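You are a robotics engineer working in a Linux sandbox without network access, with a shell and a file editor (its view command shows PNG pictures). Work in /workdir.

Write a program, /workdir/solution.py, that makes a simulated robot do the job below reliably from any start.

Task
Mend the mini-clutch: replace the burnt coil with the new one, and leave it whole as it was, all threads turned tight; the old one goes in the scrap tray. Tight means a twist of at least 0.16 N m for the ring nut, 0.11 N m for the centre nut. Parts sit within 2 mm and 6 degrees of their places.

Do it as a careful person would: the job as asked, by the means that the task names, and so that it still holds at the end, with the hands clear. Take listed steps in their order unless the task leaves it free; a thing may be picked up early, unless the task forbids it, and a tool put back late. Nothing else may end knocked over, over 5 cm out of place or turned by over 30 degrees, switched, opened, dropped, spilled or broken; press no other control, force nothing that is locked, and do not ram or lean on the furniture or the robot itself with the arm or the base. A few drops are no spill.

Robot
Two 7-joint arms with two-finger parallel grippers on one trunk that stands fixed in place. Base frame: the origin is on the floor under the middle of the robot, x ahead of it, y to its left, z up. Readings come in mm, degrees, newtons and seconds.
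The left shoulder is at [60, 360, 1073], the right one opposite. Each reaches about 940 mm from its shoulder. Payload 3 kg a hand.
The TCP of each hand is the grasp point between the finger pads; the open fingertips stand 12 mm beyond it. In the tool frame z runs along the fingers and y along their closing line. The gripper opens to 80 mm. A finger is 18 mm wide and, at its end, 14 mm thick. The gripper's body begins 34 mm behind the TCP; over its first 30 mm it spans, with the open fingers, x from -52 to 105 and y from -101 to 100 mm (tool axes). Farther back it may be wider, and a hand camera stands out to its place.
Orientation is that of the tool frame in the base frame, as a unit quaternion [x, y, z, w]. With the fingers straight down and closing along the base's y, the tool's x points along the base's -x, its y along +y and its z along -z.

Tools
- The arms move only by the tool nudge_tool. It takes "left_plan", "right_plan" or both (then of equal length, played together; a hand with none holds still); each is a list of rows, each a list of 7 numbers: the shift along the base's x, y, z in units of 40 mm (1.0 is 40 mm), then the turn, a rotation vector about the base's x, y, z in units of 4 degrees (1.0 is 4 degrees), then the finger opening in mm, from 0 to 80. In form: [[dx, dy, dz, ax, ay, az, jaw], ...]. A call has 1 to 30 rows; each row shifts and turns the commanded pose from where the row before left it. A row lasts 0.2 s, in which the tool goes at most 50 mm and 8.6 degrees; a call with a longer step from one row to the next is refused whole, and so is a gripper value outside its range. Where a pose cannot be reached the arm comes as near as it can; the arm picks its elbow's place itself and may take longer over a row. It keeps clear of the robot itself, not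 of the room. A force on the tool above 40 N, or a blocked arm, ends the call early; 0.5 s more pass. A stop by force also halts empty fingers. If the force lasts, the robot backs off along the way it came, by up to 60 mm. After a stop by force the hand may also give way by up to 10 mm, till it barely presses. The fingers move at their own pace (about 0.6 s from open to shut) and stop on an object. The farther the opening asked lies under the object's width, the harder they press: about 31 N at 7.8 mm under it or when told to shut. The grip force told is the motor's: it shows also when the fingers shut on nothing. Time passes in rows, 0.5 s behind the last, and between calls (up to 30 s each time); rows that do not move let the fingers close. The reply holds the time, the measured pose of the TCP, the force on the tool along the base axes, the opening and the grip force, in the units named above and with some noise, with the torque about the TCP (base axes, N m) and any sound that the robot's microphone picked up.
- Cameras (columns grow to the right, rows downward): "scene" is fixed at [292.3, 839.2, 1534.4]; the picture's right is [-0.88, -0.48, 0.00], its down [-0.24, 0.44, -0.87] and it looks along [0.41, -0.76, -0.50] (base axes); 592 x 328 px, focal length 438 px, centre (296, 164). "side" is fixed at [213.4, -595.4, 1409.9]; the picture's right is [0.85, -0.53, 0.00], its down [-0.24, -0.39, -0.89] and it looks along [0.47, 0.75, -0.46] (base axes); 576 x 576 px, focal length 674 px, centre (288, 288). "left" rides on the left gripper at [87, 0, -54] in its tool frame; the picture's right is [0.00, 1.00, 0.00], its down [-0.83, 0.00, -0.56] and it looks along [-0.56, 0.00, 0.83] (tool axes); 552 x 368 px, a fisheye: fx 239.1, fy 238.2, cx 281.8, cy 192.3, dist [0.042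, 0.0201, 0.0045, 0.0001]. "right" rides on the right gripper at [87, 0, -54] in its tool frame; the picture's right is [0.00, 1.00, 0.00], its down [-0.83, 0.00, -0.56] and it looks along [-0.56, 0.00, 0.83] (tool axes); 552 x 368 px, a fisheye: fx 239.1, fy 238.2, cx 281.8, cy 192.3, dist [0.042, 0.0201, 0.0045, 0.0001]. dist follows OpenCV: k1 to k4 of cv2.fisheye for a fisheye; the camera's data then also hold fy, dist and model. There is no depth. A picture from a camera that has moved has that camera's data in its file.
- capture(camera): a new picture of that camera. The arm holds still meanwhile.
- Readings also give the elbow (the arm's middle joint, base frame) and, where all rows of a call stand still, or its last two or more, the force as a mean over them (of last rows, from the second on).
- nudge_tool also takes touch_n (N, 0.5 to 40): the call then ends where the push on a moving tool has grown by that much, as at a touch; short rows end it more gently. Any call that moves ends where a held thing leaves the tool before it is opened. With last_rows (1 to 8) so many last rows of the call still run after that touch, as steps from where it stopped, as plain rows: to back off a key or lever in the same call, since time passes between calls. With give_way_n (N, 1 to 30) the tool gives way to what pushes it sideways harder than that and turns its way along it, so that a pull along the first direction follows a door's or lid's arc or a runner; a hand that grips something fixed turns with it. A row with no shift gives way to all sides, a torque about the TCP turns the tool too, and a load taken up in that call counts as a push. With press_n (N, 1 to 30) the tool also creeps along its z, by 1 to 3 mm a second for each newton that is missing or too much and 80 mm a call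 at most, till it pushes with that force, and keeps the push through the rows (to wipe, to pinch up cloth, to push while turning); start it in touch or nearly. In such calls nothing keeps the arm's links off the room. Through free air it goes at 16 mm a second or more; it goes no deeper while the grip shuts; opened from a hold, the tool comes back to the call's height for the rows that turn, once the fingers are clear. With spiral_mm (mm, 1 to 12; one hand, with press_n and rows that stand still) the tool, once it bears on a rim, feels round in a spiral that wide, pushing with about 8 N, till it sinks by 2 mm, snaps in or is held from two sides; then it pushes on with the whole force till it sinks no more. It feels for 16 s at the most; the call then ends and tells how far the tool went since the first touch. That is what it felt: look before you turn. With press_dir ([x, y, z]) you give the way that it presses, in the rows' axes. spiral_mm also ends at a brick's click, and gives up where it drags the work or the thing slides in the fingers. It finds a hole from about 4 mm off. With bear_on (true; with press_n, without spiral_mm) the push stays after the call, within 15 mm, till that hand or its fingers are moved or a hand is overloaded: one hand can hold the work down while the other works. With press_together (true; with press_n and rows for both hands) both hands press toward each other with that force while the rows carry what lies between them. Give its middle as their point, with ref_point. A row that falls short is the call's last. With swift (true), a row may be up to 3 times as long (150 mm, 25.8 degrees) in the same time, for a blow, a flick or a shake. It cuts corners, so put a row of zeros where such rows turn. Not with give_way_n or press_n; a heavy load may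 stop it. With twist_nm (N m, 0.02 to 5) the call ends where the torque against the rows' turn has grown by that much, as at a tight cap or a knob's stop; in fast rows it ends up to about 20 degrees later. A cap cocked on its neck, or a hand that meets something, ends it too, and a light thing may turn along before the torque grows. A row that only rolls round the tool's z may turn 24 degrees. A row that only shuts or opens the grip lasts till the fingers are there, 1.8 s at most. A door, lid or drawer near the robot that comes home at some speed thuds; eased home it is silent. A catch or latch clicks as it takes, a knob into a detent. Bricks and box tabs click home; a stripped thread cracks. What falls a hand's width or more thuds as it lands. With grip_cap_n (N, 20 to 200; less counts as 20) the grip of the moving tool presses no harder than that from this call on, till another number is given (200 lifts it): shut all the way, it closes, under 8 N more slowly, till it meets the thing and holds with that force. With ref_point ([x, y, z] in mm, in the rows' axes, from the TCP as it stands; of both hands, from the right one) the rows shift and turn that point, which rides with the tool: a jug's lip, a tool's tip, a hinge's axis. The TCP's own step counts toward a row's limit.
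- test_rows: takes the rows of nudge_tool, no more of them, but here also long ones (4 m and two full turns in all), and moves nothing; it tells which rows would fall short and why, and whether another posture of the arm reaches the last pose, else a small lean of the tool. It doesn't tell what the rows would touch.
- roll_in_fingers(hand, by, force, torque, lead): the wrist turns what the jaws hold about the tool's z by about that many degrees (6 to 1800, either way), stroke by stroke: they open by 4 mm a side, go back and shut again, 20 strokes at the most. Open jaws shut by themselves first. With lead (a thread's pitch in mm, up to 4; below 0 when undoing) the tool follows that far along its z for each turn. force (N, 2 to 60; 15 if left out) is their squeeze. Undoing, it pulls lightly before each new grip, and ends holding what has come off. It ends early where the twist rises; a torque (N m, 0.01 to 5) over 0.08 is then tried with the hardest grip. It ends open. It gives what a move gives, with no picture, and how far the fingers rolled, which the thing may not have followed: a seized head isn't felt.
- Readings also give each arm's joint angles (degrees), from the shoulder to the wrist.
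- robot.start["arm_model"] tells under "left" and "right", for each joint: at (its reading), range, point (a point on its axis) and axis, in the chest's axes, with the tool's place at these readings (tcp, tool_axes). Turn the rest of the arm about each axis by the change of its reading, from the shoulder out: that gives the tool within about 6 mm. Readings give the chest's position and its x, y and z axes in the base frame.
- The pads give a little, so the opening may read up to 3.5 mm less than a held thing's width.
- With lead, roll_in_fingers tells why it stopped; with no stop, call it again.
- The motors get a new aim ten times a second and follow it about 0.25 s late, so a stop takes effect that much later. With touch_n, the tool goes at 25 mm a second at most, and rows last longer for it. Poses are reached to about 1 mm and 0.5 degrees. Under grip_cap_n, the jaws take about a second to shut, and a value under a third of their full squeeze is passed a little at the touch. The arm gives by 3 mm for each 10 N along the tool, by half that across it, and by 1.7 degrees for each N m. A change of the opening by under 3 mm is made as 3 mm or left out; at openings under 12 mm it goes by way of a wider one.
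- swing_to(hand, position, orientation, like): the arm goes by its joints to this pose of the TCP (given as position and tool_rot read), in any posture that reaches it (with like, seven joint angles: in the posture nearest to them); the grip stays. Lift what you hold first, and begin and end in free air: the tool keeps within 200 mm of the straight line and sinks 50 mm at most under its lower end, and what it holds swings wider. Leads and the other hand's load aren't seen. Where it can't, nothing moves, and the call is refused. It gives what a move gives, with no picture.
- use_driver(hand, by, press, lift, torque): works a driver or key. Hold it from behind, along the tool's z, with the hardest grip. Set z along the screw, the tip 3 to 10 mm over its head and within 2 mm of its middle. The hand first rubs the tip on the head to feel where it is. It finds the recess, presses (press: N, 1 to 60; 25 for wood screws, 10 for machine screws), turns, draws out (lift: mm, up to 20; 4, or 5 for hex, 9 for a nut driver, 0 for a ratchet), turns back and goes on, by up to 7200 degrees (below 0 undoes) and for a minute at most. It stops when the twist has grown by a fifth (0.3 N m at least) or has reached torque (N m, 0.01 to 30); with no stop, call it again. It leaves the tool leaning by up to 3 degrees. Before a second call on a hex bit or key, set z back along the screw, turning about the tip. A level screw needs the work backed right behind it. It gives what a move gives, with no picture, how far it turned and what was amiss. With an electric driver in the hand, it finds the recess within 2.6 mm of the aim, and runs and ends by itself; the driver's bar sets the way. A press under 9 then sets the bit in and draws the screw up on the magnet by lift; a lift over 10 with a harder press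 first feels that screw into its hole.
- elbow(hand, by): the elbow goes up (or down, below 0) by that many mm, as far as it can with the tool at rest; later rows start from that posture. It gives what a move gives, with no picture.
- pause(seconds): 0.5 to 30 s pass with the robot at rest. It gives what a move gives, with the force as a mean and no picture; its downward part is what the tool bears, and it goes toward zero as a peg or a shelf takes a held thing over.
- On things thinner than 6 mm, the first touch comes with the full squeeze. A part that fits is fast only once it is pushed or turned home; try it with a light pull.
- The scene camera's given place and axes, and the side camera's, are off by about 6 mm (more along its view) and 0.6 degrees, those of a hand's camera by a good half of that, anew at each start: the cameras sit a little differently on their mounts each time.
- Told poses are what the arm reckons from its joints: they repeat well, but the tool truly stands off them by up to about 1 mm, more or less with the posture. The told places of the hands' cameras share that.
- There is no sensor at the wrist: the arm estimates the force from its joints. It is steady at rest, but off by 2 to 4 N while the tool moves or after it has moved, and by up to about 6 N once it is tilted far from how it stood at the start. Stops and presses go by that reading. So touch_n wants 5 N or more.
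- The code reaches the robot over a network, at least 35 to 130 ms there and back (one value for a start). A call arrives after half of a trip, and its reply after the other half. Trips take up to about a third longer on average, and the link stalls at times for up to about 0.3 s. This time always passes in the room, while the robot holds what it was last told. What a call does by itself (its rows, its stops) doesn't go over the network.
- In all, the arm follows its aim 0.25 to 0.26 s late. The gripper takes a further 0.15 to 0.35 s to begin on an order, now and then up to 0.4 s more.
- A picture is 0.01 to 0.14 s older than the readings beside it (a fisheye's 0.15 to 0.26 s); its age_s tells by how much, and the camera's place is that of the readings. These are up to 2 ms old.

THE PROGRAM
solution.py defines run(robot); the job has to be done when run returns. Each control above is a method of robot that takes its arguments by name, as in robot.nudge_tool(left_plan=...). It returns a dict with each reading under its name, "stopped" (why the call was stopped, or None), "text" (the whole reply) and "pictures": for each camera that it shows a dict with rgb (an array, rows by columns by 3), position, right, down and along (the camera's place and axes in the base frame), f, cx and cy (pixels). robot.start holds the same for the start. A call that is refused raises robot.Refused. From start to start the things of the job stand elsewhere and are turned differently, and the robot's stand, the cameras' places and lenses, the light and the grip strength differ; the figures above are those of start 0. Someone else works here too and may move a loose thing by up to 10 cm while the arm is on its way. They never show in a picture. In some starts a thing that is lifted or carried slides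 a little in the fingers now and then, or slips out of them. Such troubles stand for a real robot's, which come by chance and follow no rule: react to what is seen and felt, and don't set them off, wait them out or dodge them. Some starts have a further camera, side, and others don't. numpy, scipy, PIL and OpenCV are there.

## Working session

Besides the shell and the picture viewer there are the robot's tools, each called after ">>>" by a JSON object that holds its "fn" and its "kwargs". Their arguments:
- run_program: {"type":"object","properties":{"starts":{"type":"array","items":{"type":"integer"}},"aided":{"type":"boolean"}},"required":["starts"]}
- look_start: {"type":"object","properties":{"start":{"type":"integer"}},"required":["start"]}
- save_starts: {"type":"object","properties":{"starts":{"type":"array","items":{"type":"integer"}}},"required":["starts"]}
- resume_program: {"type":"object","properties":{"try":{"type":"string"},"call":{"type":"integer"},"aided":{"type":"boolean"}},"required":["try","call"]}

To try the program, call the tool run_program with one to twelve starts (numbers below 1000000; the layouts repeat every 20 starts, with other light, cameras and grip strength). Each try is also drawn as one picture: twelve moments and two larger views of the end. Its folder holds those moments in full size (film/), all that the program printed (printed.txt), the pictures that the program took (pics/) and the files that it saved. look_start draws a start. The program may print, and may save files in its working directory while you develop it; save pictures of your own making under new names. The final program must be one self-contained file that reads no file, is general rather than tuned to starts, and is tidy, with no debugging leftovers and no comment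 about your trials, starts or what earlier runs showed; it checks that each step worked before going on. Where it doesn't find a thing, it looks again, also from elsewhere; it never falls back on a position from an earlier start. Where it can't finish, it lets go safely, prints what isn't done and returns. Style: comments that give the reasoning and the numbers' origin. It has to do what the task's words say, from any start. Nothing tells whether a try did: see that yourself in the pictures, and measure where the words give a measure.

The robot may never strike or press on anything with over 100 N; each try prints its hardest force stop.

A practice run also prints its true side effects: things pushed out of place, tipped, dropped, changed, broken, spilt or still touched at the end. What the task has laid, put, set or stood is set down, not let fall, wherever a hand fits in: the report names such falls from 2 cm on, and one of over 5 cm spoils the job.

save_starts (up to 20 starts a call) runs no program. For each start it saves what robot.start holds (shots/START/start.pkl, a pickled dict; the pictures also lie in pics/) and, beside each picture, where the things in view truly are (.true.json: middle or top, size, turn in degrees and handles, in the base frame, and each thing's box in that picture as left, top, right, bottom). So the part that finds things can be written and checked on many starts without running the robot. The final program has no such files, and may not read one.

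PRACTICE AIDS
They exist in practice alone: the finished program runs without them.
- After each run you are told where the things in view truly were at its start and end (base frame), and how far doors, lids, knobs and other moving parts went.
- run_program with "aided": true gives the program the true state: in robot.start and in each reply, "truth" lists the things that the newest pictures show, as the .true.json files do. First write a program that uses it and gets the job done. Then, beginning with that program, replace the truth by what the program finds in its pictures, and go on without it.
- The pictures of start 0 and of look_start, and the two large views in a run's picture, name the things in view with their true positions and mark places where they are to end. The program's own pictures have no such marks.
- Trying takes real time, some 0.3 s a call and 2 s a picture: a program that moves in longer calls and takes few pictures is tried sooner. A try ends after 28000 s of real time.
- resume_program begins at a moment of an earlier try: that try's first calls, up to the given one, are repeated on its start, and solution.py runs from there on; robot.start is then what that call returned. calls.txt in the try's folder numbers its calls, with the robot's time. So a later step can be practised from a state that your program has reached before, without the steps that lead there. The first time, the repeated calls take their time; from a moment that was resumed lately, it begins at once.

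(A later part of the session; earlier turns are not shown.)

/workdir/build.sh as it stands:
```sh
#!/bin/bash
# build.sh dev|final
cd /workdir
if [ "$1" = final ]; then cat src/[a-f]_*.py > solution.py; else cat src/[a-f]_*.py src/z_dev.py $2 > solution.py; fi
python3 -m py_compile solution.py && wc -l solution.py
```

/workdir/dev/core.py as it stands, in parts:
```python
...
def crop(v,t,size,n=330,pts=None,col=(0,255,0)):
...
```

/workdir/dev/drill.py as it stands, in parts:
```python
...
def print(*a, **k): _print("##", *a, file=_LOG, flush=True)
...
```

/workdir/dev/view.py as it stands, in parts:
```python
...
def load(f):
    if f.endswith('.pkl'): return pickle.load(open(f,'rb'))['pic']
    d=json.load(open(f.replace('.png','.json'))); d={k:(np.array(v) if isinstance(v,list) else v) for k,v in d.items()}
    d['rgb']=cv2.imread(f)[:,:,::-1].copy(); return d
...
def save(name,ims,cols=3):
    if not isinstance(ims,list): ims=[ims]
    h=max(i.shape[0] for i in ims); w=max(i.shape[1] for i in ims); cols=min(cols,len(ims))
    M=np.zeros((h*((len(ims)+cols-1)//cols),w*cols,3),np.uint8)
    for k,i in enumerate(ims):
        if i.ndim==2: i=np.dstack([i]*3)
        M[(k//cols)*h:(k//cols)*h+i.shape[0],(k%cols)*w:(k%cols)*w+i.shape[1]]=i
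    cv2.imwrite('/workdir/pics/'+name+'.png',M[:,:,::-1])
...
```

>>> {"fn": "run_program", "kwargs": {"starts": [160,161,162,163,164,165,166,167,168,169,170,171]}}

```text
start 160: the program ran to its end; ended at 1060 s after 535 calls; force stops 0; side effects: none; picture: runs/076_start160/film.png
truly, at the start (base frame, mm): new coil middle [782.0, -76.0, 852.0], turned -108.0 degrees; six-rib pulley middle [720.0, 140.0, 992.0], turned -90.0 degrees; clutch plate middle [720.0, 140.0, 1013.0], turned -90.0 degrees; dust cap middle [720.0, 140.0, 1036.0], turned -90.0 degrees; burnt coil middle [705.0, 140.0, 982.0], turned -90.0 degrees; scrap top [615.0, -90.0, 844.0], turned -90.0 degrees; scrap tray middle [615.0, -90.0, 855.0], turned -90.0 degrees
truly, at the end (base frame, mm): new coil middle [706.0, 140.0, 982.0], turned -90.0 degrees; six-rib pulley middle [720.0, 140.0, 992.0], turned -90.0 degrees; clutch plate middle [720.0, 140.0, 1013.0], turned -90.0 degrees; dust cap middle [720.0, 140.0, 1036.0], turned -111.0 degrees; burnt coil middle [618.0, -91.0, 856.0], turned -100.0 degrees; scrap top [615.0, -90.0, 844.0], turned -90.0 degrees; scrap tray middle [615.0, -90.0, 855.0], turned -90.0 degrees
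truly, parts that move: spare ring pliers grip turns from 0 (shut) to 9 (open) degrees: -0 at the start, -0 to -0 on the way, -0 at the end
the pulley slipped out of the fingers; trying again
The clutch is whole again with the new coil, and the burnt one is in the tray.

start 161: the program ran to its end; ended at 1036 s after 518 calls; force stops 0; side effects: none; picture: runs/076_start161/film.png
truly, at the start (base frame, mm): new coil middle [791.0, -103.0, 852.0], turned -96.0 degrees; six-rib pulley middle [720.0, 90.0, 992.0], turned -90.0 degrees; clutch plate middle [720.0, 90.0, 1013.0], turned -90.0 degrees; dust cap middle [720.0, 90.0, 1036.0], turned -90.0 degrees; burnt coil middle [705.0, 90.0, 982.0], turned -90.0 degrees; scrap top [615.0, -140.0, 844.0], turned -90.0 degrees; scrap tray middle [615.0, -140.0, 855.0], turned -90.0 degrees
truly, at the end (base frame, mm): new coil middle [705.0, 90.0, 982.0], turned -90.0 degrees; six-rib pulley middle [720.0, 90.0, 992.0], turned -90.0 degrees; clutch plate middle [720.0, 90.0, 1013.0], turned -90.0 degrees; dust cap middle [720.0, 90.0, 1036.0], turned -90.0 degrees; burnt coil middle [619.0, -141.0, 856.0], turned -100.0 degrees; scrap top [615.0, -140.0, 844.0], turned -90.0 degrees; scrap tray middle [615.0, -140.0, 855.0], turned -90.0 degrees
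truly, parts that move: spare ring pliers grip turns from 0 (shut) to 9 (open) degrees: -0 at the start, -0 to -0 on the way, -0 at the end
The clutch is whole again with the new coil, and the burnt one is in the tray.

start 162: the program ran to its end; ended at 1025 s after 524 calls; force stops 0; side effects: none; picture: runs/076_start162/film.png
truly, at the start (base frame, mm): new coil middle [783.0, -143.0, 852.0], turned -87.0 degrees; six-rib pulley middle [720.0, 90.0, 992.0], turned -90.0 degrees; clutch plate middle [720.0, 90.0, 1013.0], turned -90.0 degrees; dust cap middle [720.0, 90.0, 1036.0], turned -90.0 degrees; burnt coil middle [705.0, 90.0, 982.0], turned -90.0 degrees; scrap top [615.0, -140.0, 844.0], turned -90.0 degrees; scrap tray middle [615.0, -140.0, 855.0], turned -90.0 degrees
truly, at the end (base frame, mm): new coil middle [705.0, 90.0, 982.0], turned -90.0 degrees; six-rib pulley middle [720.0, 90.0, 992.0], turned -90.0 degrees; clutch plate middle [720.0, 90.0, 1013.0], turned -91.0 degrees; dust cap middle [720.0, 90.0, 1036.0], turned -91.0 degrees; burnt coil middle [620.0, -142.0, 856.0], turned -99.0 degrees; scrap top [615.0, -140.0, 844.0], turned -90.0 degrees; scrap tray middle [615.0, -140.0, 855.0], turned -90.0 degrees
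truly, parts that move: spare ring pliers grip turns from 0 (shut) to 9 (open) degrees: -0 at the start, -0 to -0 on the way, -0 at the end
The clutch is whole again with the new coil, and the burnt one is in the tray.

start 163: the program ran to its end; ended at 1031 s after 521 calls; force stops 0; side effects: none; picture: runs/076_start163/film.png
truly, at the start (base frame, mm): new coil middle [767.0, -63.0, 852.0], turned -81.0 degrees; six-rib pulley middle [720.0, 90.0, 992.0], turned -90.0 degrees; clutch plate middle [720.0, 90.0, 1013.0], turned -90.0 degrees; dust cap middle [720.0, 90.0, 1036.0], turned -90.0 degrees; burnt coil middle [705.0, 90.0, 982.0], turned -90.0 degrees; scrap top [615.0, -140.0, 844.0], turned -90.0 degrees; scrap tray middle [615.0, -140.0, 855.0], turned -90.0 degrees
truly, at the end (base frame, mm): new coil middle [705.0, 90.0, 982.0], turned -90.0 degrees; six-rib pulley middle [720.0, 90.0, 992.0], turned -90.0 degrees; clutch plate middle [720.0, 90.0, 1013.0], turned -91.0 degrees; dust cap middle [720.0, 90.0, 1036.0], turned -91.0 degrees; burnt coil middle [618.0, -140.0, 856.0], turned -100.0 degrees; scrap top [615.0, -140.0, 844.0], turned -90.0 degrees; scrap tray middle [615.0, -140.0, 855.0], turned -90.0 degrees
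truly, parts that move: spare ring pliers grip turns from 0 (shut) to 9 (open) degrees: -0 at the start, -0 to -0 on the way, -0 at the end
The clutch is whole again with the new coil, and the burnt one is in the tray.

start 164: the program ran to its end; ended at 1039 s after 535 calls; force stops 0; side effects: none; picture: runs/076_start164/film.png
truly, at the start (base frame, mm): new coil middle [770.0, -92.0, 852.0], turned -101.0 degrees; six-rib pulley middle [720.0, 90.0, 992.0], turned -90.0 degrees; clutch plate middle [720.0, 90.0, 1013.0], turned -90.0 degrees; dust cap middle [720.0, 90.0, 1036.0], turned -90.0 degrees; burnt coil middle [705.0, 90.0, 982.0], turned -90.0 degrees; scrap top [615.0, -140.0, 844.0], turned -90.0 degrees; scrap tray middle [615.0, -140.0, 855.0], turned -90.0 degrees
truly, at the end (base frame, mm): new coil middle [706.0, 90.0, 982.0], turned -90.0 degrees; six-rib pulley middle [720.0, 90.0, 992.0], turned -90.0 degrees; clutch plate middle [720.0, 90.0, 1013.0], turned -91.0 degrees; dust cap middle [720.0, 90.0, 1036.0], turned -90.0 degrees; burnt coil middle [619.0, -140.0, 856.0], turned -100.0 degrees; scrap top [615.0, -140.0, 844.0], turned -90.0 degrees; scrap tray middle [615.0, -140.0, 855.0], turned -90.0 degrees
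truly, parts that move: spare ring pliers grip turns from 0 (shut) to 9 (open) degrees: -0 at the start, -0 to -0 on the way, -0 at the end
the ring nut is not where it was; trying again
The clutch is whole again with the new coil, and the burnt one is in the tray.

start 165: the program ran to its end; ended at 1022 s after 510 calls; force stops 1, the hardest at 40 N; side effects: none; picture: runs/076_start165/film.png
truly, at the start (base frame, mm): new coil middle [773.0, -73.0, 852.0], turned -88.0 degrees; six-rib pulley middle [720.0, 90.0, 992.0], turned -90.0 degrees; clutch plate middle [720.0, 90.0, 1013.0], turned -90.0 degrees; dust cap middle [720.0, 90.0, 1036.0], turned -90.0 degrees; burnt coil middle [705.0, 90.0, 982.0], turned -90.0 degrees; scrap top [615.0, -140.0, 844.0], turned -90.0 degrees; scrap tray middle [615.0, -140.0, 855.0], turned -90.0 degrees
truly, at the end (base frame, mm): new coil middle [706.0, 90.0, 982.0], turned -89.0 degrees; six-rib pulley middle [720.0, 90.0, 992.0], turned -90.0 degrees; clutch plate middle [720.0, 90.0, 1013.0], turned -91.0 degrees; dust cap middle [720.0, 90.0, 1036.0], turned -90.0 degrees; burnt coil middle [619.0, -142.0, 856.0], turned -100.0 degrees; scrap top [615.0, -140.0, 844.0], turned -90.0 degrees; scrap tray middle [615.0, -140.0, 855.0], turned -90.0 degrees
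truly, parts that move: spare ring pliers grip turns from 0 (shut) to 9 (open) degrees: -0 at the start, -0 to -0 on the way, -0 at the end
The clutch is whole again with the new coil, and the burnt one is in the tray.

start 166: the program ran to its end; ended at 650 s after 395 calls; force stops 0; side effects: cl cap on the floor; picture: runs/076_start166/film.png
truly, at the start (base frame, mm): new coil middle [758.0, -65.0, 852.0], turned -91.0 degrees; six-rib pulley middle [720.0, 90.0, 992.0], turned -90.0 degrees; clutch plate middle [720.0, 90.0, 1013.0], turned -90.0 degrees; dust cap middle [720.0, 90.0, 1036.0], turned -90.0 degrees; burnt coil middle [705.0, 90.0, 982.0], turned -90.0 degrees; scrap top [615.0, -140.0, 844.0], turned -90.0 degrees
truly, at the end (base frame, mm): new coil middle [758.0, -65.0, 852.0], turned -91.0 degrees; six-rib pulley middle [720.0, 90.0, 992.0], turned -90.0 degrees; clutch plate middle [720.0, 90.0, 1013.0], turned -90.0 degrees; centre nut middle [720.0, 90.0, 1031.0], turned -90.0 degrees; dust cap middle [605.0, -64.0, 13.0], turned 134.0 degrees; burnt coil middle [705.0, 90.0, 982.0], turned -90.0 degrees; scrap top [615.0, -140.0, 844.0], turned -90.0 degrees; scrap tray middle [615.0, -140.0, 855.0], turned -90.0 degrees; leaflet middle [1000.0, 20.0, 973.0], turned -97.0 degrees
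truly, parts that move: spare ring pliers grip turns from 0 (shut) to 9 (open) degrees: -0 at the start, -0 to -0 on the way, -0 at the end
the dust cap slipped out of the fingers; trying again
the jaws read 13.9 mm on the dust cap; trying again
the jaws miss the dust cap; trying again
the jaws read 13.9 mm on the dust cap; trying again
the jaws miss the dust cap; trying again
the jaws read 13.9 mm on the dust cap; trying again
the jaws miss the dust cap; trying again
the jaws read 13.9 mm on the dust cap; trying again
the jaws miss the dust cap; trying again
the jaws read 14.1 mm on the dust cap; trying again
the jaws miss the dust cap; trying again
the jaws read 13.9 mm on the dust cap; trying again
the jaws miss the dust cap; trying again
the jaws read 13.9 mm on the dust cap; trying again
the jaws miss the dust cap; trying again
the jaws read 13.9 mm on the dust cap; trying again
Stopped: sixteen tries with the dust cap have failed.
Not done: take off the dust cap; take off the centre nut; take off the clutch plate; take off the gap shim; take off the ring nut; take off the pulley; clear the left hand; find the scrap tray; find the new coil; put the burnt coil in the scrap tray; fit the new coil; clear the right hand; fit the pulley; fit the ring nut; fit the gap shim; fit the clutch plate; fit the centre nut; fit the dust cap; clear the left hand.

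start 167: the program ran to its end; ended at 1022 s after 511 calls; force stops 0; side effects: none; picture: runs/076_start167/film.png
truly, at the start (base frame, mm): new coil middle [768.0, -64.0, 852.0], turned -116.0 degrees; six-rib pulley middle [720.0, 140.0, 992.0], turned -90.0 degrees; clutch plate middle [720.0, 140.0, 1013.0], turned -90.0 degrees; dust cap middle [720.0, 140.0, 1036.0], turned -90.0 degrees; burnt coil middle [705.0, 140.0, 982.0], turned -90.0 degrees; scrap top [615.0, -90.0, 844.0], turned -90.0 degrees
truly, at the end (base frame, mm): new coil middle [706.0, 140.0, 982.0], turned -90.0 degrees; six-rib pulley middle [720.0, 140.0, 992.0], turned -90.0 degrees; clutch plate middle [720.0, 140.0, 1013.0], turned -89.0 degrees; dust cap middle [720.0, 140.0, 1036.0], turned -90.0 degrees; burnt coil middle [619.0, -89.0, 856.0], turned -100.0 degrees; scrap top [615.0, -90.0, 844.0], turned -90.0 degrees; scrap tray middle [615.0, -90.0, 855.0], turned -90.0 degrees
truly, parts that move: spare ring pliers grip turns from 0 (shut) to 9 (open) degrees: -0 at the start, -0 to -0 on the way, -0 at the end
The clutch is whole again with the new coil, and the burnt one is in the tray.

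start 168: the program ran to its end; ended at 1159 s after 587 calls; force stops 0; side effects: none; picture: runs/076_start168/film.png
truly, at the start (base frame, mm): new coil middle [776.0, -25.0, 852.0], turned -91.0 degrees; six-rib pulley middle [720.0, 190.0, 992.0], turned -90.0 degrees; clutch plate middle [720.0, 190.0, 1013.0], turned -90.0 degrees; dust cap middle [720.0, 190.0, 1036.0], turned -90.0 degrees; burnt coil middle [705.0, 190.0, 982.0], turned -90.0 degrees; scrap top [615.0, -40.0, 844.0], turned -90.0 degrees; scrap tray middle [615.0, -40.0, 855.0], turned -90.0 degrees
truly, at the end (base frame, mm): new coil middle [705.0, 190.0, 982.0], turned -90.0 degrees; six-rib pulley middle [720.0, 190.0, 992.0], turned -90.0 degrees; clutch plate middle [720.0, 190.0, 1013.0], turned -90.0 degrees; dust cap middle [720.0, 190.0, 1036.0], turned -168.0 degrees; burnt coil middle [618.0, -41.0, 856.0], turned -100.0 degrees; scrap top [615.0, -40.0, 844.0], turned -90.0 degrees; scrap tray middle [615.0, -40.0, 855.0], turned -90.0 degrees
truly, parts that move: spare ring pliers grip turns from 0 (shut) to 9 (open) degrees: -0 at the start, -0 to -0 on the way, -0 at the end
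the dust cap slipped out of the fingers; trying again
the dust cap had tumbled; trying again
the dust cap had tumbled; trying again
The clutch is whole again with the new coil, and the burnt one is in the tray.

start 169: the program ran to its end; ended at 1054 s after 519 calls; force stops 0; side effects: none; picture: runs/076_start169/film.png
truly, at the start (base frame, mm): new coil middle [765.0, -120.0, 852.0], turned -81.0 degrees; six-rib pulley middle [720.0, 90.0, 992.0], turned -90.0 degrees; clutch plate middle [720.0, 90.0, 1013.0], turned -90.0 degrees; dust cap middle [720.0, 90.0, 1036.0], turned -90.0 degrees; burnt coil middle [705.0, 90.0, 982.0], turned -90.0 degrees; scrap top [615.0, -140.0, 844.0], turned -90.0 degrees; scrap tray middle [615.0, -140.0, 855.0], turned -90.0 degrees
truly, at the end (base frame, mm): new coil middle [705.0, 90.0, 982.0], turned -90.0 degrees; six-rib pulley middle [720.0, 90.0, 992.0], turned -90.0 degrees; clutch plate middle [720.0, 90.0, 1013.0], turned -91.0 degrees; dust cap middle [720.0, 90.0, 1036.0], turned -91.0 degrees; burnt coil middle [620.0, -142.0, 856.0], turned -100.0 degrees; scrap top [615.0, -140.0, 844.0], turned -90.0 degrees; scrap tray middle [615.0, -140.0, 855.0], turned -90.0 degrees
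truly, parts that move: spare ring pliers grip turns from 0 (shut) to 9 (open) degrees: -0 at the start, -0 to -0 on the way, -0 at the end
The clutch is whole again with the new coil, and the burnt one is in the tray.

start 170: the program ran to its end; ended at 1081 s after 530 calls; force stops 0; side effects: none; picture: runs/076_start170/film.png
truly, at the start (base frame, mm): new coil middle [766.0, -84.0, 852.0], turned -96.0 degrees; six-rib pulley middle [720.0, 90.0, 992.0], turned -90.0 degrees; clutch plate middle [720.0, 90.0, 1013.0], turned -90.0 degrees; dust cap middle [720.0, 90.0, 1036.0], turned -90.0 degrees; burnt coil middle [705.0, 90.0, 982.0], turned -90.0 degrees; scrap top [615.0, -140.0, 844.0], turned -90.0 degrees; scrap tray middle [615.0, -140.0, 855.0], turned -90.0 degrees
truly, at the end (base frame, mm): new coil middle [706.0, 90.0, 982.0], turned -90.0 degrees; six-rib pulley middle [720.0, 90.0, 992.0], turned -90.0 degrees; clutch plate middle [720.0, 90.0, 1013.0], turned -91.0 degrees; dust cap middle [720.0, 90.0, 1036.0], turned -90.0 degrees; burnt coil middle [619.0, -142.0, 856.0], turned -100.0 degrees; scrap top [615.0, -140.0, 844.0], turned -90.0 degrees; scrap tray middle [615.0, -140.0, 855.0], turned -90.0 degrees
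truly, parts that move: spare ring pliers grip turns from 0 (shut) to 9 (open) degrees: -0 at the start, -0 to -0 on the way, -0 at the end
the clutch plate is not where it was; trying again
The clutch is whole again with the new coil, and the burnt one is in the tray.

start 171: the program ran to its end; ended at 1021 s after 511 calls; force stops 0; side effects: none; picture: runs/076_start171/film.png
truly, at the start (base frame, mm): new coil middle [778.0, -170.0, 852.0], turned -81.0 degrees; six-rib pulley middle [720.0, 40.0, 992.0], turned -90.0 degrees; clutch plate middle [720.0, 40.0, 1013.0], turned -90.0 degrees; dust cap middle [720.0, 40.0, 1036.0], turned -90.0 degrees; burnt coil middle [705.0, 40.0, 982.0], turned -90.0 degrees; scrap top [615.0, -190.0, 844.0], turned -90.0 degrees; scrap tray middle [615.0, -190.0, 855.0], turned -90.0 degrees
truly, at the end (base frame, mm): new coil middle [705.0, 40.0, 982.0], turned -89.0 degrees; six-rib pulley middle [720.0, 40.0, 992.0], turned -89.0 degrees; clutch plate middle [720.0, 40.0, 1013.0], turned -90.0 degrees; dust cap middle [720.0, 40.0, 1036.0], turned -90.0 degrees; burnt coil middle [620.0, -190.0, 856.0], turned -100.0 degrees; scrap top [615.0, -190.0, 844.0], turned -90.0 degrees; scrap tray middle [615.0, -190.0, 855.0], turned -90.0 degrees
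truly, parts that move: spare ring pliers grip turns from 0 (shut) to 9 (open) degrees: -0 at the start, -0 to -0 on the way, -0 at the end
The clutch is whole again with the new coil, and the burnt one is in the tray.
```

```bash
cd /workdir && ./build.sh final
```

```text
1432 solution.py
```

```bash
cd /workdir && cmp solution.py <(cat src/[a-f]_*.py) && echo "solution = final build"; n=$(grep -n "slipped" runs/076_start166/log.txt | head -1 | cut -d: -f1); sed -n "$((n-10)),$((n+8))p" runs/076_start166/log.txt | cut -c1-330; echo ----; grep -B1 "passed its limit" runs/076_start165/log.txt | cut -c1-230; echo ----; grep -B4 "## the dust cap slipped" runs/076_start168/log.txt | cut -c1-260
```

```text
solution = final build
   >> CARRY dust cap
63 t=118.6 arrive<pick_from_shaft dustcap l n=11 d=[  92.1 -299.1    0. ] jaw=35  p=[719.3, 89.1, 1102.4] ypr=[-0.1  0.1  0.1] F=[-0.1, 0.8, -1.3] T=-0.01 w=34.8 g=0.0  
64 t=120.2 settle<grasp dustcap l n=5 d=[  0.    0.  -36.7] jaw=38  p=[720.0, 89.5, 1066.1] ypr=[0.  0.1 0. ] F=[0.2, 1.1, -0.9] T=0.18 w=37.8 g=0.0  
65 t=121.2 settle<grasp dustcap l n=2 d=[-0.3  0.1 -1.5] jaw=38  p=[719.5, 89.5, 1064.6] ypr=[0.  0.1 0. ] F=[0.0, 1.2, -1.0] T=0.11 w=37.8 g=0.1  
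66 t=123.5 feel_down<grasp dustcap l n=8 d=[  0.2   0.1 -22.3] jaw=38 {'touch_n': 7} p=[719.0, 89.4, 1041.7] ypr=[0.  0.1 0. ] F=[0.1, 0.6, 0.0] T=0.07 w=37.8 g=0.1  
67 t=124.9 shut<clasp dustcap l n=2 d=[0.7 0.2 0.6] jaw=0 {'grip_cap_n': 200} p=[719.9, 89.4, 1042.9] ypr=[-0.1  0.1 -0. ] F=[-0.8, 0.4, -0.7] T=0.01 w=24.1 g=38.9  
   >> grasp dust cap ahead -0.2 w 24.1
68 t=127.7 pick_from_shaft<_carry2 dustcap l n=11 d=[ 0.  0. 21.] jaw=0  p=[720.1, 89.6, 1063.2] ypr=[0.  0.1 0. ] F=[-0.6, 1.2, 0.3] T=-0.13 w=23.9 g=39.8  ['heard: pop']
69 t=128.4 pick_from_shaft<_carry2 dustcap l n=1 d=[0. 0. 4.] jaw=0  p=[719.8, 89.5, 1067.6] ypr=[0.  0.1 0. ] F=[-0.9, 0.7, -0.1] T=-0.13 w=23.9 g=39.1  
70 t=131.2 arrive<set_down dustcap l n=21 d=[-133.9  299.1 -162. ] jaw=0  p=[655.2, 234.0, 1021.2] ypr=[-0.1  0.1 -0. ] F=[0.5, -0.1, 0.1] T=0.04 w=0.0 g=30.4 stopped in row 10 (left hand): the held thing left the tool; the commanded pose is now the measured one ['heard: thud']
## the dust cap slipped out of the fingers; trying again
71 t=133.0 trace<_carry2 dustcap l n=4 d=[0. 0. 0.] jaw=38  p=[655.1, 234.1, 1021.2] ypr=[0.  0.1 0. ] F=[0.3, 0.8, 0.6] T=0.0 w=38.0 g=0.1  ['heard: thud, thud']
72 t=134.8 look_around<search dustcap l n=6 d=[-0.1  0.1 81.6] jaw=38  p=[654.8, 234.4, 1102.7] ypr=[0.  0.1 0. ] F=[-0.3, 0.8, -1.3] T=-0.06 w=38.0 g=0.2  
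73 capture left take_off-_carry2-trace-search-look_around_dustcap []
   >> find_part dust cap None
74 t=136.7 look_around<search dustcap l n=6 d=[ 0. 90.  0.] jaw=38  p=[654.6, 324.4, 1102.7] ypr=[0.  0.1 0. ] F=[-0.5, 2.1, -0.7] T=-0.04 w=38.0 g=0.0  
75 capture left take_off-_carry2-trace-search-look_around_dustcap []
   >> find_part dust cap None
76 t=138.8 look_around<search dustcap l n=7 d=[-70. -90.   0.] jaw=38  p=[584.8, 234.5, 1102.7] ypr=[0.  0.1 0. ] F=[-0.2, 0.4, -0.6] T=0.0 w=38.0 g=0.1  
----
204 t=427.1 settle<lower ringnut l n=2 d=[ 0.5  0.1 -1.8] jaw=0  p=[633.6, 255.7, 894.6] ypr=[59.6  0.4  0.1] F=[0.5, 0.5, 1.0] T=-0.12 w=40.6 g=34.6  
205 t=431.8 feel_down<lower ringnut l n=23 d=[  0.1  -0.2 -45.8] jaw=0 {'touch_n': 5} p=[633.6, 255.8, 855.4] ypr=[59.6  0.4  0.1] F=[1.4, 1.6, 0.5] T=-0.03 w=40.6 g=34.7 stopped in row 21 (left hand): the force on the tool passed
----
499 t=976.9 shut<clasp dustcap l n=2 d=[ 0.  -0.1  0.1] jaw=0 {'grip_cap_n': 200} p=[584.8, 491.3, 854.0] ypr=[0.5 0.3 0. ] F=[1.0, 0.9, 0.8] T=-0.03 w=24.2 g=31.9  
   >> grasp dust cap ahead 0.0 w 24.2
500 t=978.3 pick_from_table<_carry2 dustcap l n=4 d=[ 0.  0. 50.] jaw=0  p=[584.5, 491.5, 903.9] ypr=[0.3 0.3 0. ] F=[0.8, 0.4, 0.5] T=-0.09 w=24.2 g=32.0  
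501 t=981.2 arrive<fit dustcap l n=17 d=[ 134.9 -300.6  165. ] jaw=0  p=[665.7, 310.8, 1045.1] ypr=[-0.1  0.1 -0.2] F=[0.7, 0.9, -0.9] T=-0.05 w=0.0 g=22.5 stopped in row 12 (left hand): the held thing left the tool; the commanded pose is now the measured one 
## the dust cap slipped out of the fingers; trying again
```

View /workdir/runs/076_start166/film.png

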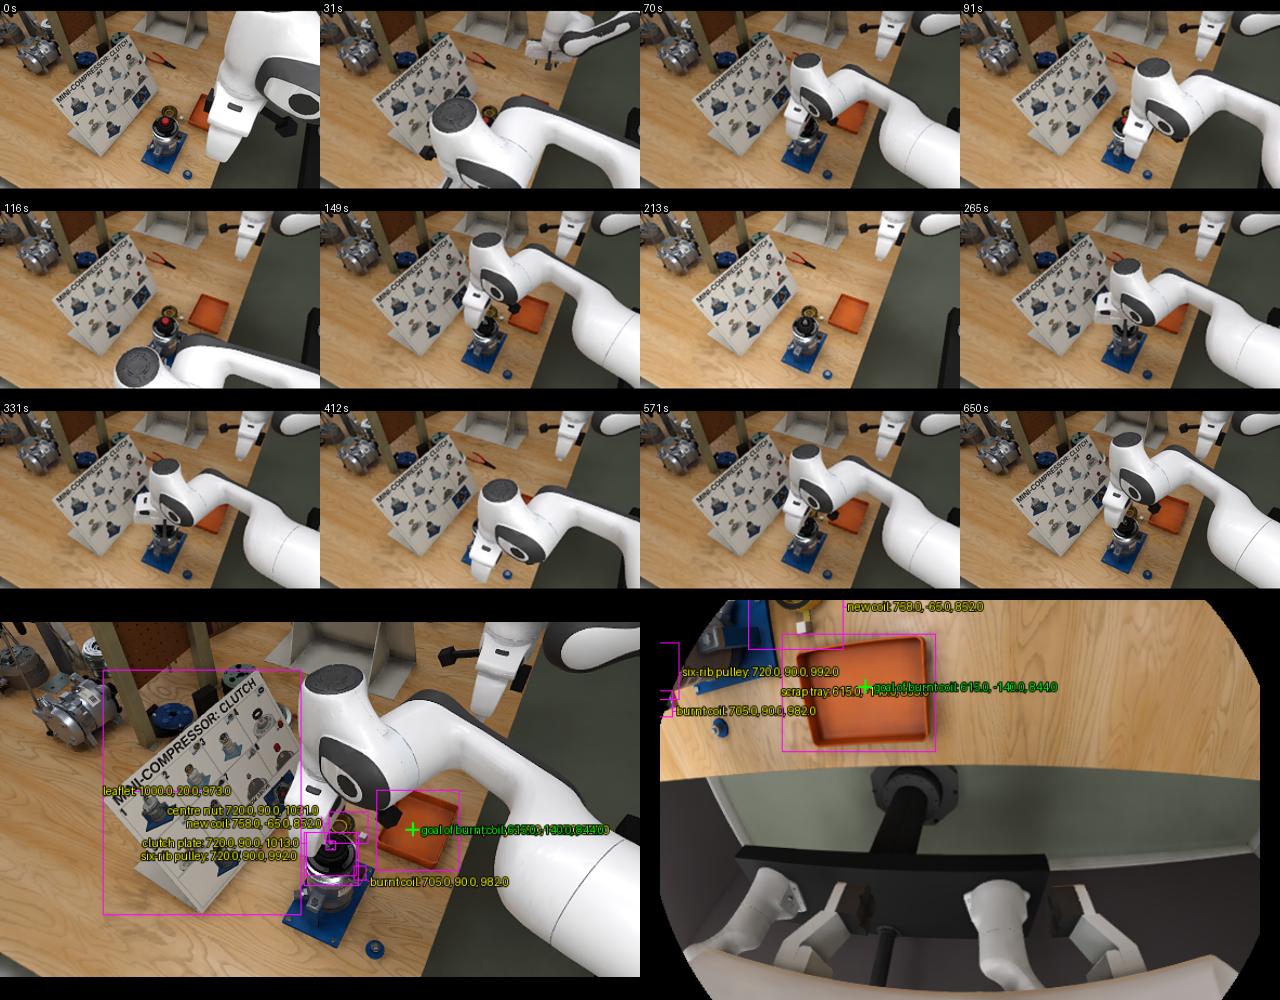

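>>> {"fn": "run_program", "kwargs": {"starts": [172,173,174,175,176,177,178,179,180,181,182,183]}}

```text
start 172: the program ran to its end; ended at 629 s after 390 calls; force stops 0; side effects: cl cap on the floor; picture: runs/077_start172/film.png
truly, at the start (base frame, mm): new coil middle [764.0, -109.0, 852.0], turned -103.0 degrees; six-rib pulley middle [720.0, 90.0, 992.0], turned -90.0 degrees; clutch plate middle [720.0, 90.0, 1013.0], turned -90.0 degrees; dust cap middle [720.0, 90.0, 1036.0], turned -90.0 degrees; burnt coil middle [705.0, 90.0, 982.0], turned -90.0 degrees; scrap top [615.0, -140.0, 844.0], turned -90.0 degrees
truly, at the end (base frame, mm): new coil middle [764.0, -109.0, 852.0], turned -103.0 degrees; six-rib pulley middle [720.0, 90.0, 992.0], turned -90.0 degrees; clutch plate middle [720.0, 90.0, 1013.0], turned -90.0 degrees; centre nut middle [720.0, 90.0, 1031.0], turned -90.0 degrees; dust cap middle [843.0, 287.0, 9.0], turned -93.0 degrees; burnt coil middle [705.0, 90.0, 982.0], turned -90.0 degrees; scrap top [615.0, -140.0, 844.0], turned -90.0 degrees; leaflet middle [981.0, 20.0, 973.0], turned -82.0 degrees; scrap tray middle [615.0, -140.0, 855.0], turned -90.0 degrees
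truly, parts that move: spare ring pliers grip turns from 0 (shut) to 9 (open) degrees: -0 at the start, -0 to -0 on the way, -0 at the end
the dust cap slipped out of the fingers; trying again
the jaws read 14.0 mm on the dust cap; trying again
the jaws miss the dust cap; trying again
the jaws read 14.0 mm on the dust cap; trying again
the jaws miss the dust cap; trying again
the jaws read 13.8 mm on the dust cap; trying again
the jaws miss the dust cap; trying again
the jaws read 13.8 mm on the dust cap; trying again
the jaws miss the dust cap; trying again
the jaws read 14.0 mm on the dust cap; trying again
the jaws miss the dust cap; trying again
the jaws read 13.8 mm on the dust cap; trying again
the jaws miss the dust cap; trying again
the jaws read 13.8 mm on the dust cap; trying again
the jaws miss the dust cap; trying again
the jaws read 13.8 mm on the dust cap; trying again
Stopped: sixteen tries with the dust cap have failed.
Not done: take off the dust cap; take off the centre nut; take off the clutch plate; take off the gap shim; take off the ring nut; take off the pulley; clear the left hand; find the scrap tray; find the new coil; put the burnt coil in the scrap tray; fit the new coil; clear the right hand; fit the pulley; fit the ring nut; fit the gap shim; fit the clutch plate; fit the centre nut; fit the dust cap; clear the left hand.

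start 173: the program ran to its end; ended at 1011 s after 518 calls; force stops 0; side effects: none; picture: runs/077_start173/film.png
truly, at the start (base frame, mm): new coil middle [765.0, -143.0, 852.0], turned -87.0 degrees; six-rib pulley middle [720.0, 90.0, 992.0], turned -90.0 degrees; clutch plate middle [720.0, 90.0, 1013.0], turned -90.0 degrees; dust cap middle [720.0, 90.0, 1036.0], turned -90.0 degrees; burnt coil middle [705.0, 90.0, 982.0], turned -90.0 degrees; scrap top [615.0, -140.0, 844.0], turned -90.0 degrees; scrap tray middle [615.0, -140.0, 855.0], turned -90.0 degrees
truly, at the end (base frame, mm): new coil middle [705.0, 90.0, 982.0], turned -90.0 degrees; six-rib pulley middle [720.0, 90.0, 992.0], turned -90.0 degrees; clutch plate middle [720.0, 90.0, 1013.0], turned -90.0 degrees; dust cap middle [720.0, 90.0, 1036.0], turned -91.0 degrees; burnt coil middle [619.0, -141.0, 856.0], turned -100.0 degrees; scrap top [615.0, -140.0, 844.0], turned -90.0 degrees; scrap tray middle [615.0, -140.0, 855.0], turned -90.0 degrees
truly, parts that move: spare ring pliers grip turns from 0 (shut) to 9 (open) degrees: -0 at the start, -0 to -0 on the way, -0 at the end
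The clutch is whole again with the new coil, and the burnt one is in the tray.

start 174: the program ran to its end; ended at 1156 s after 574 calls; force stops 0; side effects: none; picture: runs/077_start174/film.png
truly, at the start (base frame, mm): new coil middle [768.0, -94.0, 852.0], turned -70.0 degrees; six-rib pulley middle [720.0, 90.0, 992.0], turned -90.0 degrees; clutch plate middle [720.0, 90.0, 1013.0], turned -90.0 degrees; dust cap middle [720.0, 90.0, 1036.0], turned -90.0 degrees; burnt coil middle [705.0, 90.0, 982.0], turned -90.0 degrees; scrap top [615.0, -140.0, 844.0], turned -90.0 degrees
truly, at the end (base frame, mm): new coil middle [706.0, 90.0, 982.0], turned -90.0 degrees; six-rib pulley middle [720.0, 90.0, 992.0], turned -82.0 degrees; clutch plate middle [720.0, 90.0, 1013.0], turned -89.0 degrees; dust cap middle [720.0, 90.0, 1036.0], turned -90.0 degrees; burnt coil middle [620.0, -141.0, 856.0], turned -100.0 degrees; scrap top [615.0, -140.0, 844.0], turned -90.0 degrees; scrap tray middle [615.0, -140.0, 855.0], turned -90.0 degrees
truly, parts that move: spare ring pliers grip turns from 0 (shut) to 9 (open) degrees: -0 at the start, -0 to -0 on the way, -0 at the end
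the pulley slipped out of the fingers; trying again
the ring nut slipped out of the fingers; trying again
The clutch is whole again with the new coil, and the burnt one is in the tray.

start 175: the program ran to its end; ended at 1039 s after 533 calls; force stops 0; side effects: none; picture: runs/077_start175/film.png
truly, at the start (base frame, mm): new coil middle [784.0, -188.0, 852.0], turned -112.0 degrees; six-rib pulley middle [720.0, 40.0, 992.0], turned -90.0 degrees; clutch plate middle [720.0, 40.0, 1013.0], turned -90.0 degrees; dust cap middle [720.0, 40.0, 1036.0], turned -90.0 degrees; burnt coil middle [705.0, 40.0, 982.0], turned -90.0 degrees; scrap top [615.0, -190.0, 844.0], turned -90.0 degrees; scrap tray middle [615.0, -190.0, 855.0], turned -90.0 degrees
truly, at the end (base frame, mm): new coil middle [706.0, 40.0, 982.0], turned -89.0 degrees; six-rib pulley middle [720.0, 40.0, 992.0], turned -90.0 degrees; clutch plate middle [720.0, 40.0, 1013.0], turned -90.0 degrees; dust cap middle [720.0, 40.0, 1036.0], turned -91.0 degrees; burnt coil middle [619.0, -190.0, 856.0], turned -100.0 degrees; scrap top [615.0, -190.0, 844.0], turned -90.0 degrees; scrap tray middle [615.0, -190.0, 855.0], turned -90.0 degrees
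truly, parts that move: spare ring pliers grip turns from 0 (shut) to 9 (open) degrees: -0 at the start, -0 to -0 on the way, -0 at the end
The clutch is whole again with the new coil, and the burnt one is in the tray.

start 176: the program ran to its end; ended at 1111 s after 574 calls; force stops 0; side effects: none; picture: runs/077_start176/film.png
truly, at the start (base frame, mm): new coil middle [772.0, -149.0, 852.0], turned -113.0 degrees; six-rib pulley middle [720.0, 90.0, 992.0], turned -90.0 degrees; clutch plate middle [720.0, 90.0, 1013.0], turned -90.0 degrees; dust cap middle [720.0, 90.0, 1036.0], turned -90.0 degrees; burnt coil middle [705.0, 90.0, 982.0], turned -90.0 degrees; scrap top [615.0, -140.0, 844.0], turned -90.0 degrees
truly, at the end (base frame, mm): new coil middle [706.0, 90.0, 982.0], turned -89.0 degrees; six-rib pulley middle [720.0, 90.0, 992.0], turned -90.0 degrees; clutch plate middle [720.0, 90.0, 1013.0], turned -91.0 degrees; dust cap middle [720.0, 90.0, 1036.0], turned -88.0 degrees; burnt coil middle [618.0, -139.0, 856.0], turned -100.0 degrees; scrap top [615.0, -140.0, 844.0], turned -90.0 degrees; scrap tray middle [615.0, -140.0, 855.0], turned -90.0 degrees
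truly, parts that move: spare ring pliers grip turns from 0 (shut) to 9 (open) degrees: -0 at the start, -0 to -0 on the way, -0 at the end
the ring nut slipped out of the fingers; trying again
the pulley slipped out of the fingers; trying again
The clutch is whole again with the new coil, and the burnt one is in the tray.

start 177: the program ran to its end; ended at 1115 s after 544 calls; force stops 0; side effects: none; picture: runs/077_start177/film.png
truly, at the start (base frame, mm): new coil middle [766.0, -151.0, 852.0], turned -91.0 degrees; six-rib pulley middle [720.0, 90.0, 992.0], turned -90.0 degrees; clutch plate middle [720.0, 90.0, 1013.0], turned -90.0 degrees; dust cap middle [720.0, 90.0, 1036.0], turned -90.0 degrees; burnt coil middle [705.0, 90.0, 982.0], turned -90.0 degrees; scrap top [615.0, -140.0, 844.0], turned -90.0 degrees
truly, at the end (base frame, mm): new coil middle [706.0, 90.0, 982.0], turned -89.0 degrees; six-rib pulley middle [720.0, 90.0, 992.0], turned -89.0 degrees; clutch plate middle [720.0, 90.0, 1013.0], turned -90.0 degrees; dust cap middle [720.0, 90.0, 1036.0], turned -90.0 degrees; burnt coil middle [620.0, -141.0, 856.0], turned -100.0 degrees; scrap top [615.0, -140.0, 844.0], turned -90.0 degrees; scrap tray middle [615.0, -140.0, 855.0], turned -90.0 degrees
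truly, parts that move: spare ring pliers grip turns from 0 (shut) to 9 (open) degrees: -0 at the start, -0 to -0 on the way, -0 at the end
the clutch plate slipped out of the fingers; trying again
The clutch is whole again with the new coil, and the burnt one is in the tray.

start 178: the program ran to its end; ended at 1023 s after 530 calls; force stops 0; side effects: none; picture: runs/077_start178/film.png
truly, at the start (base frame, mm): new coil middle [783.0, 33.0, 852.0], turned -84.0 degrees; six-rib pulley middle [720.0, 190.0, 992.0], turned -90.0 degrees; clutch plate middle [720.0, 190.0, 1013.0], turned -90.0 degrees; dust cap middle [720.0, 190.0, 1036.0], turned -90.0 degrees; burnt coil middle [705.0, 190.0, 982.0], turned -90.0 degrees; scrap top [615.0, -40.0, 844.0], turned -90.0 degrees; scrap tray middle [615.0, -40.0, 855.0], turned -90.0 degrees
truly, at the end (base frame, mm): new coil middle [705.0, 190.0, 982.0], turned -90.0 degrees; six-rib pulley middle [720.0, 190.0, 992.0], turned -90.0 degrees; clutch plate middle [720.0, 190.0, 1013.0], turned -90.0 degrees; dust cap middle [720.0, 190.0, 1036.0], turned -90.0 degrees; burnt coil middle [618.0, -40.0, 856.0], turned -100.0 degrees; scrap top [615.0, -40.0, 844.0], turned -90.0 degrees; scrap tray middle [615.0, -40.0, 855.0], turned -90.0 degrees
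truly, parts that move: spare ring pliers grip turns from 0 (shut) to 9 (open) degrees: -0 at the start, -0 to -0 on the way, -0 at the end
the ring nut is not where it was; trying again
The clutch is whole again with the new coil, and the burnt one is in the tray.

start 179: the program ran to its end; ended at 1067 s after 532 calls; force stops 0; side effects: none; picture: runs/077_start179/film.png
truly, at the start (base frame, mm): new coil middle [759.0, -140.0, 852.0], turned -83.0 degrees; six-rib pulley middle [720.0, 90.0, 992.0], turned -90.0 degrees; clutch plate middle [720.0, 90.0, 1013.0], turned -90.0 degrees; dust cap middle [720.0, 90.0, 1036.0], turned -90.0 degrees; burnt coil middle [705.0, 90.0, 982.0], turned -90.0 degrees; scrap top [615.0, -140.0, 844.0], turned -90.0 degrees
truly, at the end (base frame, mm): new coil middle [705.0, 90.0, 982.0], turned -90.0 degrees; six-rib pulley middle [720.0, 90.0, 992.0], turned -90.0 degrees; clutch plate middle [720.0, 90.0, 1013.0], turned -89.0 degrees; dust cap middle [720.0, 90.0, 1036.0], turned -90.0 degrees; burnt coil middle [620.0, -142.0, 856.0], turned -99.0 degrees; scrap top [615.0, -140.0, 844.0], turned -90.0 degrees; scrap tray middle [615.0, -140.0, 855.0], turned -90.0 degrees
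truly, parts that move: spare ring pliers grip turns from 0 (shut) to 9 (open) degrees: -0 at the start, -0 to -0 on the way, -0 at the end
The clutch is whole again with the new coil, and the burnt one is in the tray.

start 180: the program ran to its end; ended at 1028 s after 526 calls; force stops 1, the hardest at 40 N; side effects: none; picture: runs/077_start180/film.png
truly, at the start (base frame, mm): new coil middle [782.0, -76.0, 852.0], turned -108.0 degrees; six-rib pulley middle [720.0, 140.0, 992.0], turned -90.0 degrees; clutch plate middle [720.0, 140.0, 1013.0], turned -90.0 degrees; dust cap middle [720.0, 140.0, 1036.0], turned -90.0 degrees; burnt coil middle [705.0, 140.0, 982.0], turned -90.0 degrees; scrap top [615.0, -90.0, 844.0], turned -90.0 degrees
truly, at the end (base frame, mm): new coil middle [705.0, 140.0, 982.0], turned -90.0 degrees; six-rib pulley middle [720.0, 140.0, 992.0], turned -90.0 degrees; clutch plate middle [720.0, 140.0, 1013.0], turned -91.0 degrees; dust cap middle [720.0, 140.0, 1036.0], turned -90.0 degrees; burnt coil middle [619.0, -92.0, 856.0], turned -100.0 degrees; scrap top [615.0, -90.0, 844.0], turned -90.0 degrees; scrap tray middle [615.0, -90.0, 855.0], turned -90.0 degrees
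truly, parts that move: spare ring pliers grip turns from 0 (shut) to 9 (open) degrees: -0 at the start, -0 to -0 on the way, -0 at the end
The clutch is whole again with the new coil, and the burnt one is in the tray.

start 181: the program ran to its end; ended at 1070 s after 556 calls; force stops 0; side effects: none; picture: runs/077_start181/film.png
truly, at the start (base frame, mm): new coil middle [791.0, -103.0, 852.0], turned -96.0 degrees; six-rib pulley middle [720.0, 90.0, 992.0], turned -90.0 degrees; clutch plate middle [720.0, 90.0, 1013.0], turned -90.0 degrees; dust cap middle [720.0, 90.0, 1036.0], turned -90.0 degrees; burnt coil middle [705.0, 90.0, 982.0], turned -90.0 degrees; scrap top [615.0, -140.0, 844.0], turned -90.0 degrees
truly, at the end (base frame, mm): new coil middle [705.0, 90.0, 982.0], turned -90.0 degrees; six-rib pulley middle [720.0, 90.0, 992.0], turned -90.0 degrees; clutch plate middle [720.0, 90.0, 1013.0], turned -91.0 degrees; dust cap middle [720.0, 90.0, 1036.0], turned -90.0 degrees; burnt coil middle [609.0, -155.0, 856.0], turned -97.0 degrees; scrap top [615.0, -140.0, 844.0], turned -90.0 degrees; scrap tray middle [615.0, -140.0, 855.0], turned -90.0 degrees
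truly, parts that move: spare ring pliers grip turns from 0 (shut) to 9 (open) degrees: -0 at the start, -0 to -0 on the way, -0 at the end
the ring nut slipped out of the fingers; trying again
the burnt coil slipped out of the fingers; trying again
The clutch is whole again with the new coil, and the burnt one is in the tray.

start 182: the program ran to its end; ended at 1174 s after 552 calls; force stops 0; side effects: none; picture: runs/077_start182/film.png
truly, at the start (base frame, mm): new coil middle [783.0, -143.0, 852.0], turned -87.0 degrees; six-rib pulley middle [720.0, 90.0, 992.0], turned -90.0 degrees; clutch plate middle [720.0, 90.0, 1013.0], turned -90.0 degrees; dust cap middle [720.0, 90.0, 1036.0], turned -90.0 degrees; burnt coil middle [705.0, 90.0, 982.0], turned -90.0 degrees; scrap top [615.0, -140.0, 844.0], turned -90.0 degrees; scrap tray middle [615.0, -140.0, 855.0], turned -90.0 degrees
truly, at the end (base frame, mm): new coil middle [705.0, 90.0, 982.0], turned -89.0 degrees; six-rib pulley middle [720.0, 90.0, 992.0], turned -90.0 degrees; clutch plate middle [720.0, 90.0, 1013.0], turned 29.0 degrees; dust cap middle [720.0, 90.0, 1036.0], turned -90.0 degrees; burnt coil middle [619.0, -141.0, 856.0], turned -100.0 degrees; scrap top [615.0, -140.0, 844.0], turned -90.0 degrees; scrap tray middle [615.0, -140.0, 855.0], turned -90.0 degrees
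truly, parts that move: spare ring pliers grip turns from 0 (shut) to 9 (open) degrees: -0 at the start, -0 to -0 on the way, -0 at the end
the clutch plate slipped out of the fingers; trying again
the clutch plate had to be lifted into the open; trying again
The clutch is whole again with the new coil, and the burnt one is in the tray.

start 183: the program ran to its end; ended at 1043 s after 520 calls; force stops 0; side effects: none; picture: runs/077_start183/film.png
truly, at the start (base frame, mm): new coil middle [767.0, -63.0, 852.0], turned -81.0 degrees; six-rib pulley middle [720.0, 90.0, 992.0], turned -90.0 degrees; clutch plate middle [720.0, 90.0, 1013.0], turned -90.0 degrees; dust cap middle [720.0, 90.0, 1036.0], turned -90.0 degrees; burnt coil middle [705.0, 90.0, 982.0], turned -90.0 degrees; scrap top [615.0, -140.0, 844.0], turned -90.0 degrees; scrap tray middle [615.0, -140.0, 855.0], turned -90.0 degrees
truly, at the end (base frame, mm): new coil middle [706.0, 90.0, 982.0], turned -90.0 degrees; six-rib pulley middle [720.0, 90.0, 992.0], turned -90.0 degrees; clutch plate middle [720.0, 90.0, 1013.0], turned -90.0 degrees; dust cap middle [720.0, 90.0, 1036.0], turned -91.0 degrees; burnt coil middle [619.0, -140.0, 856.0], turned -100.0 degrees; scrap top [615.0, -140.0, 844.0], turned -90.0 degrees; scrap tray middle [615.0, -140.0, 855.0], turned -90.0 degrees
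truly, parts that move: spare ring pliers grip turns from 0 (shut) to 9 (open) degrees: -0 at the start, -0 to -0 on the way, -0 at the end
The clutch is whole again with the new coil, and the burnt one is in the tray.
```

```bash
cd /workdir && cmp solution.py runs/077_start182/solution.py && echo "solution.py is the file that ran" && python3 - <<'E'
from PIL import Image, ImageDraw
import glob, json, numpy as np
def shaft_views(run):
    out=[]
    for f in sorted(glob.glob(f'/workdir/runs/{run}/pics/*_left.png')):
        p=np.array(json.load(open(f[:-4]+'.json'))['position'])
        if abs(p[0]-633)<8 and abs(p[1]-90)<12 and p[2]>1100: out.append(f)
    return out
v=shaft_views('077_start182'); print([x[-12:] for x in v])
w=sorted(glob.glob('/workdir/runs/077_start174/pics/*_left.png')); v2=shaft_views('077_start174'); print([x[-12:] for x in v2])
im=Image.new('RGB',(4*400,400))
for i,(f,t) in enumerate([(v[0],'182 before'),(v[-1],'182 plate refitted'),(v2[0],'174 before'),(v2[-1],'174 plate refitted')]):
    p=Image.open(f).convert('RGB').crop((185,85,385,285)).resize((400,400),Image.LANCZOS); ImageDraw.Draw(p).text((5,5),t,fill=(255,255,0)); im.paste(p,(i*400,0))
im.save('/tmp/cmp.png')
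E
```

```text
solution.py is the file that ran
['042_left.png', '532_left.png']
['041_left.png', '556_left.png']
```

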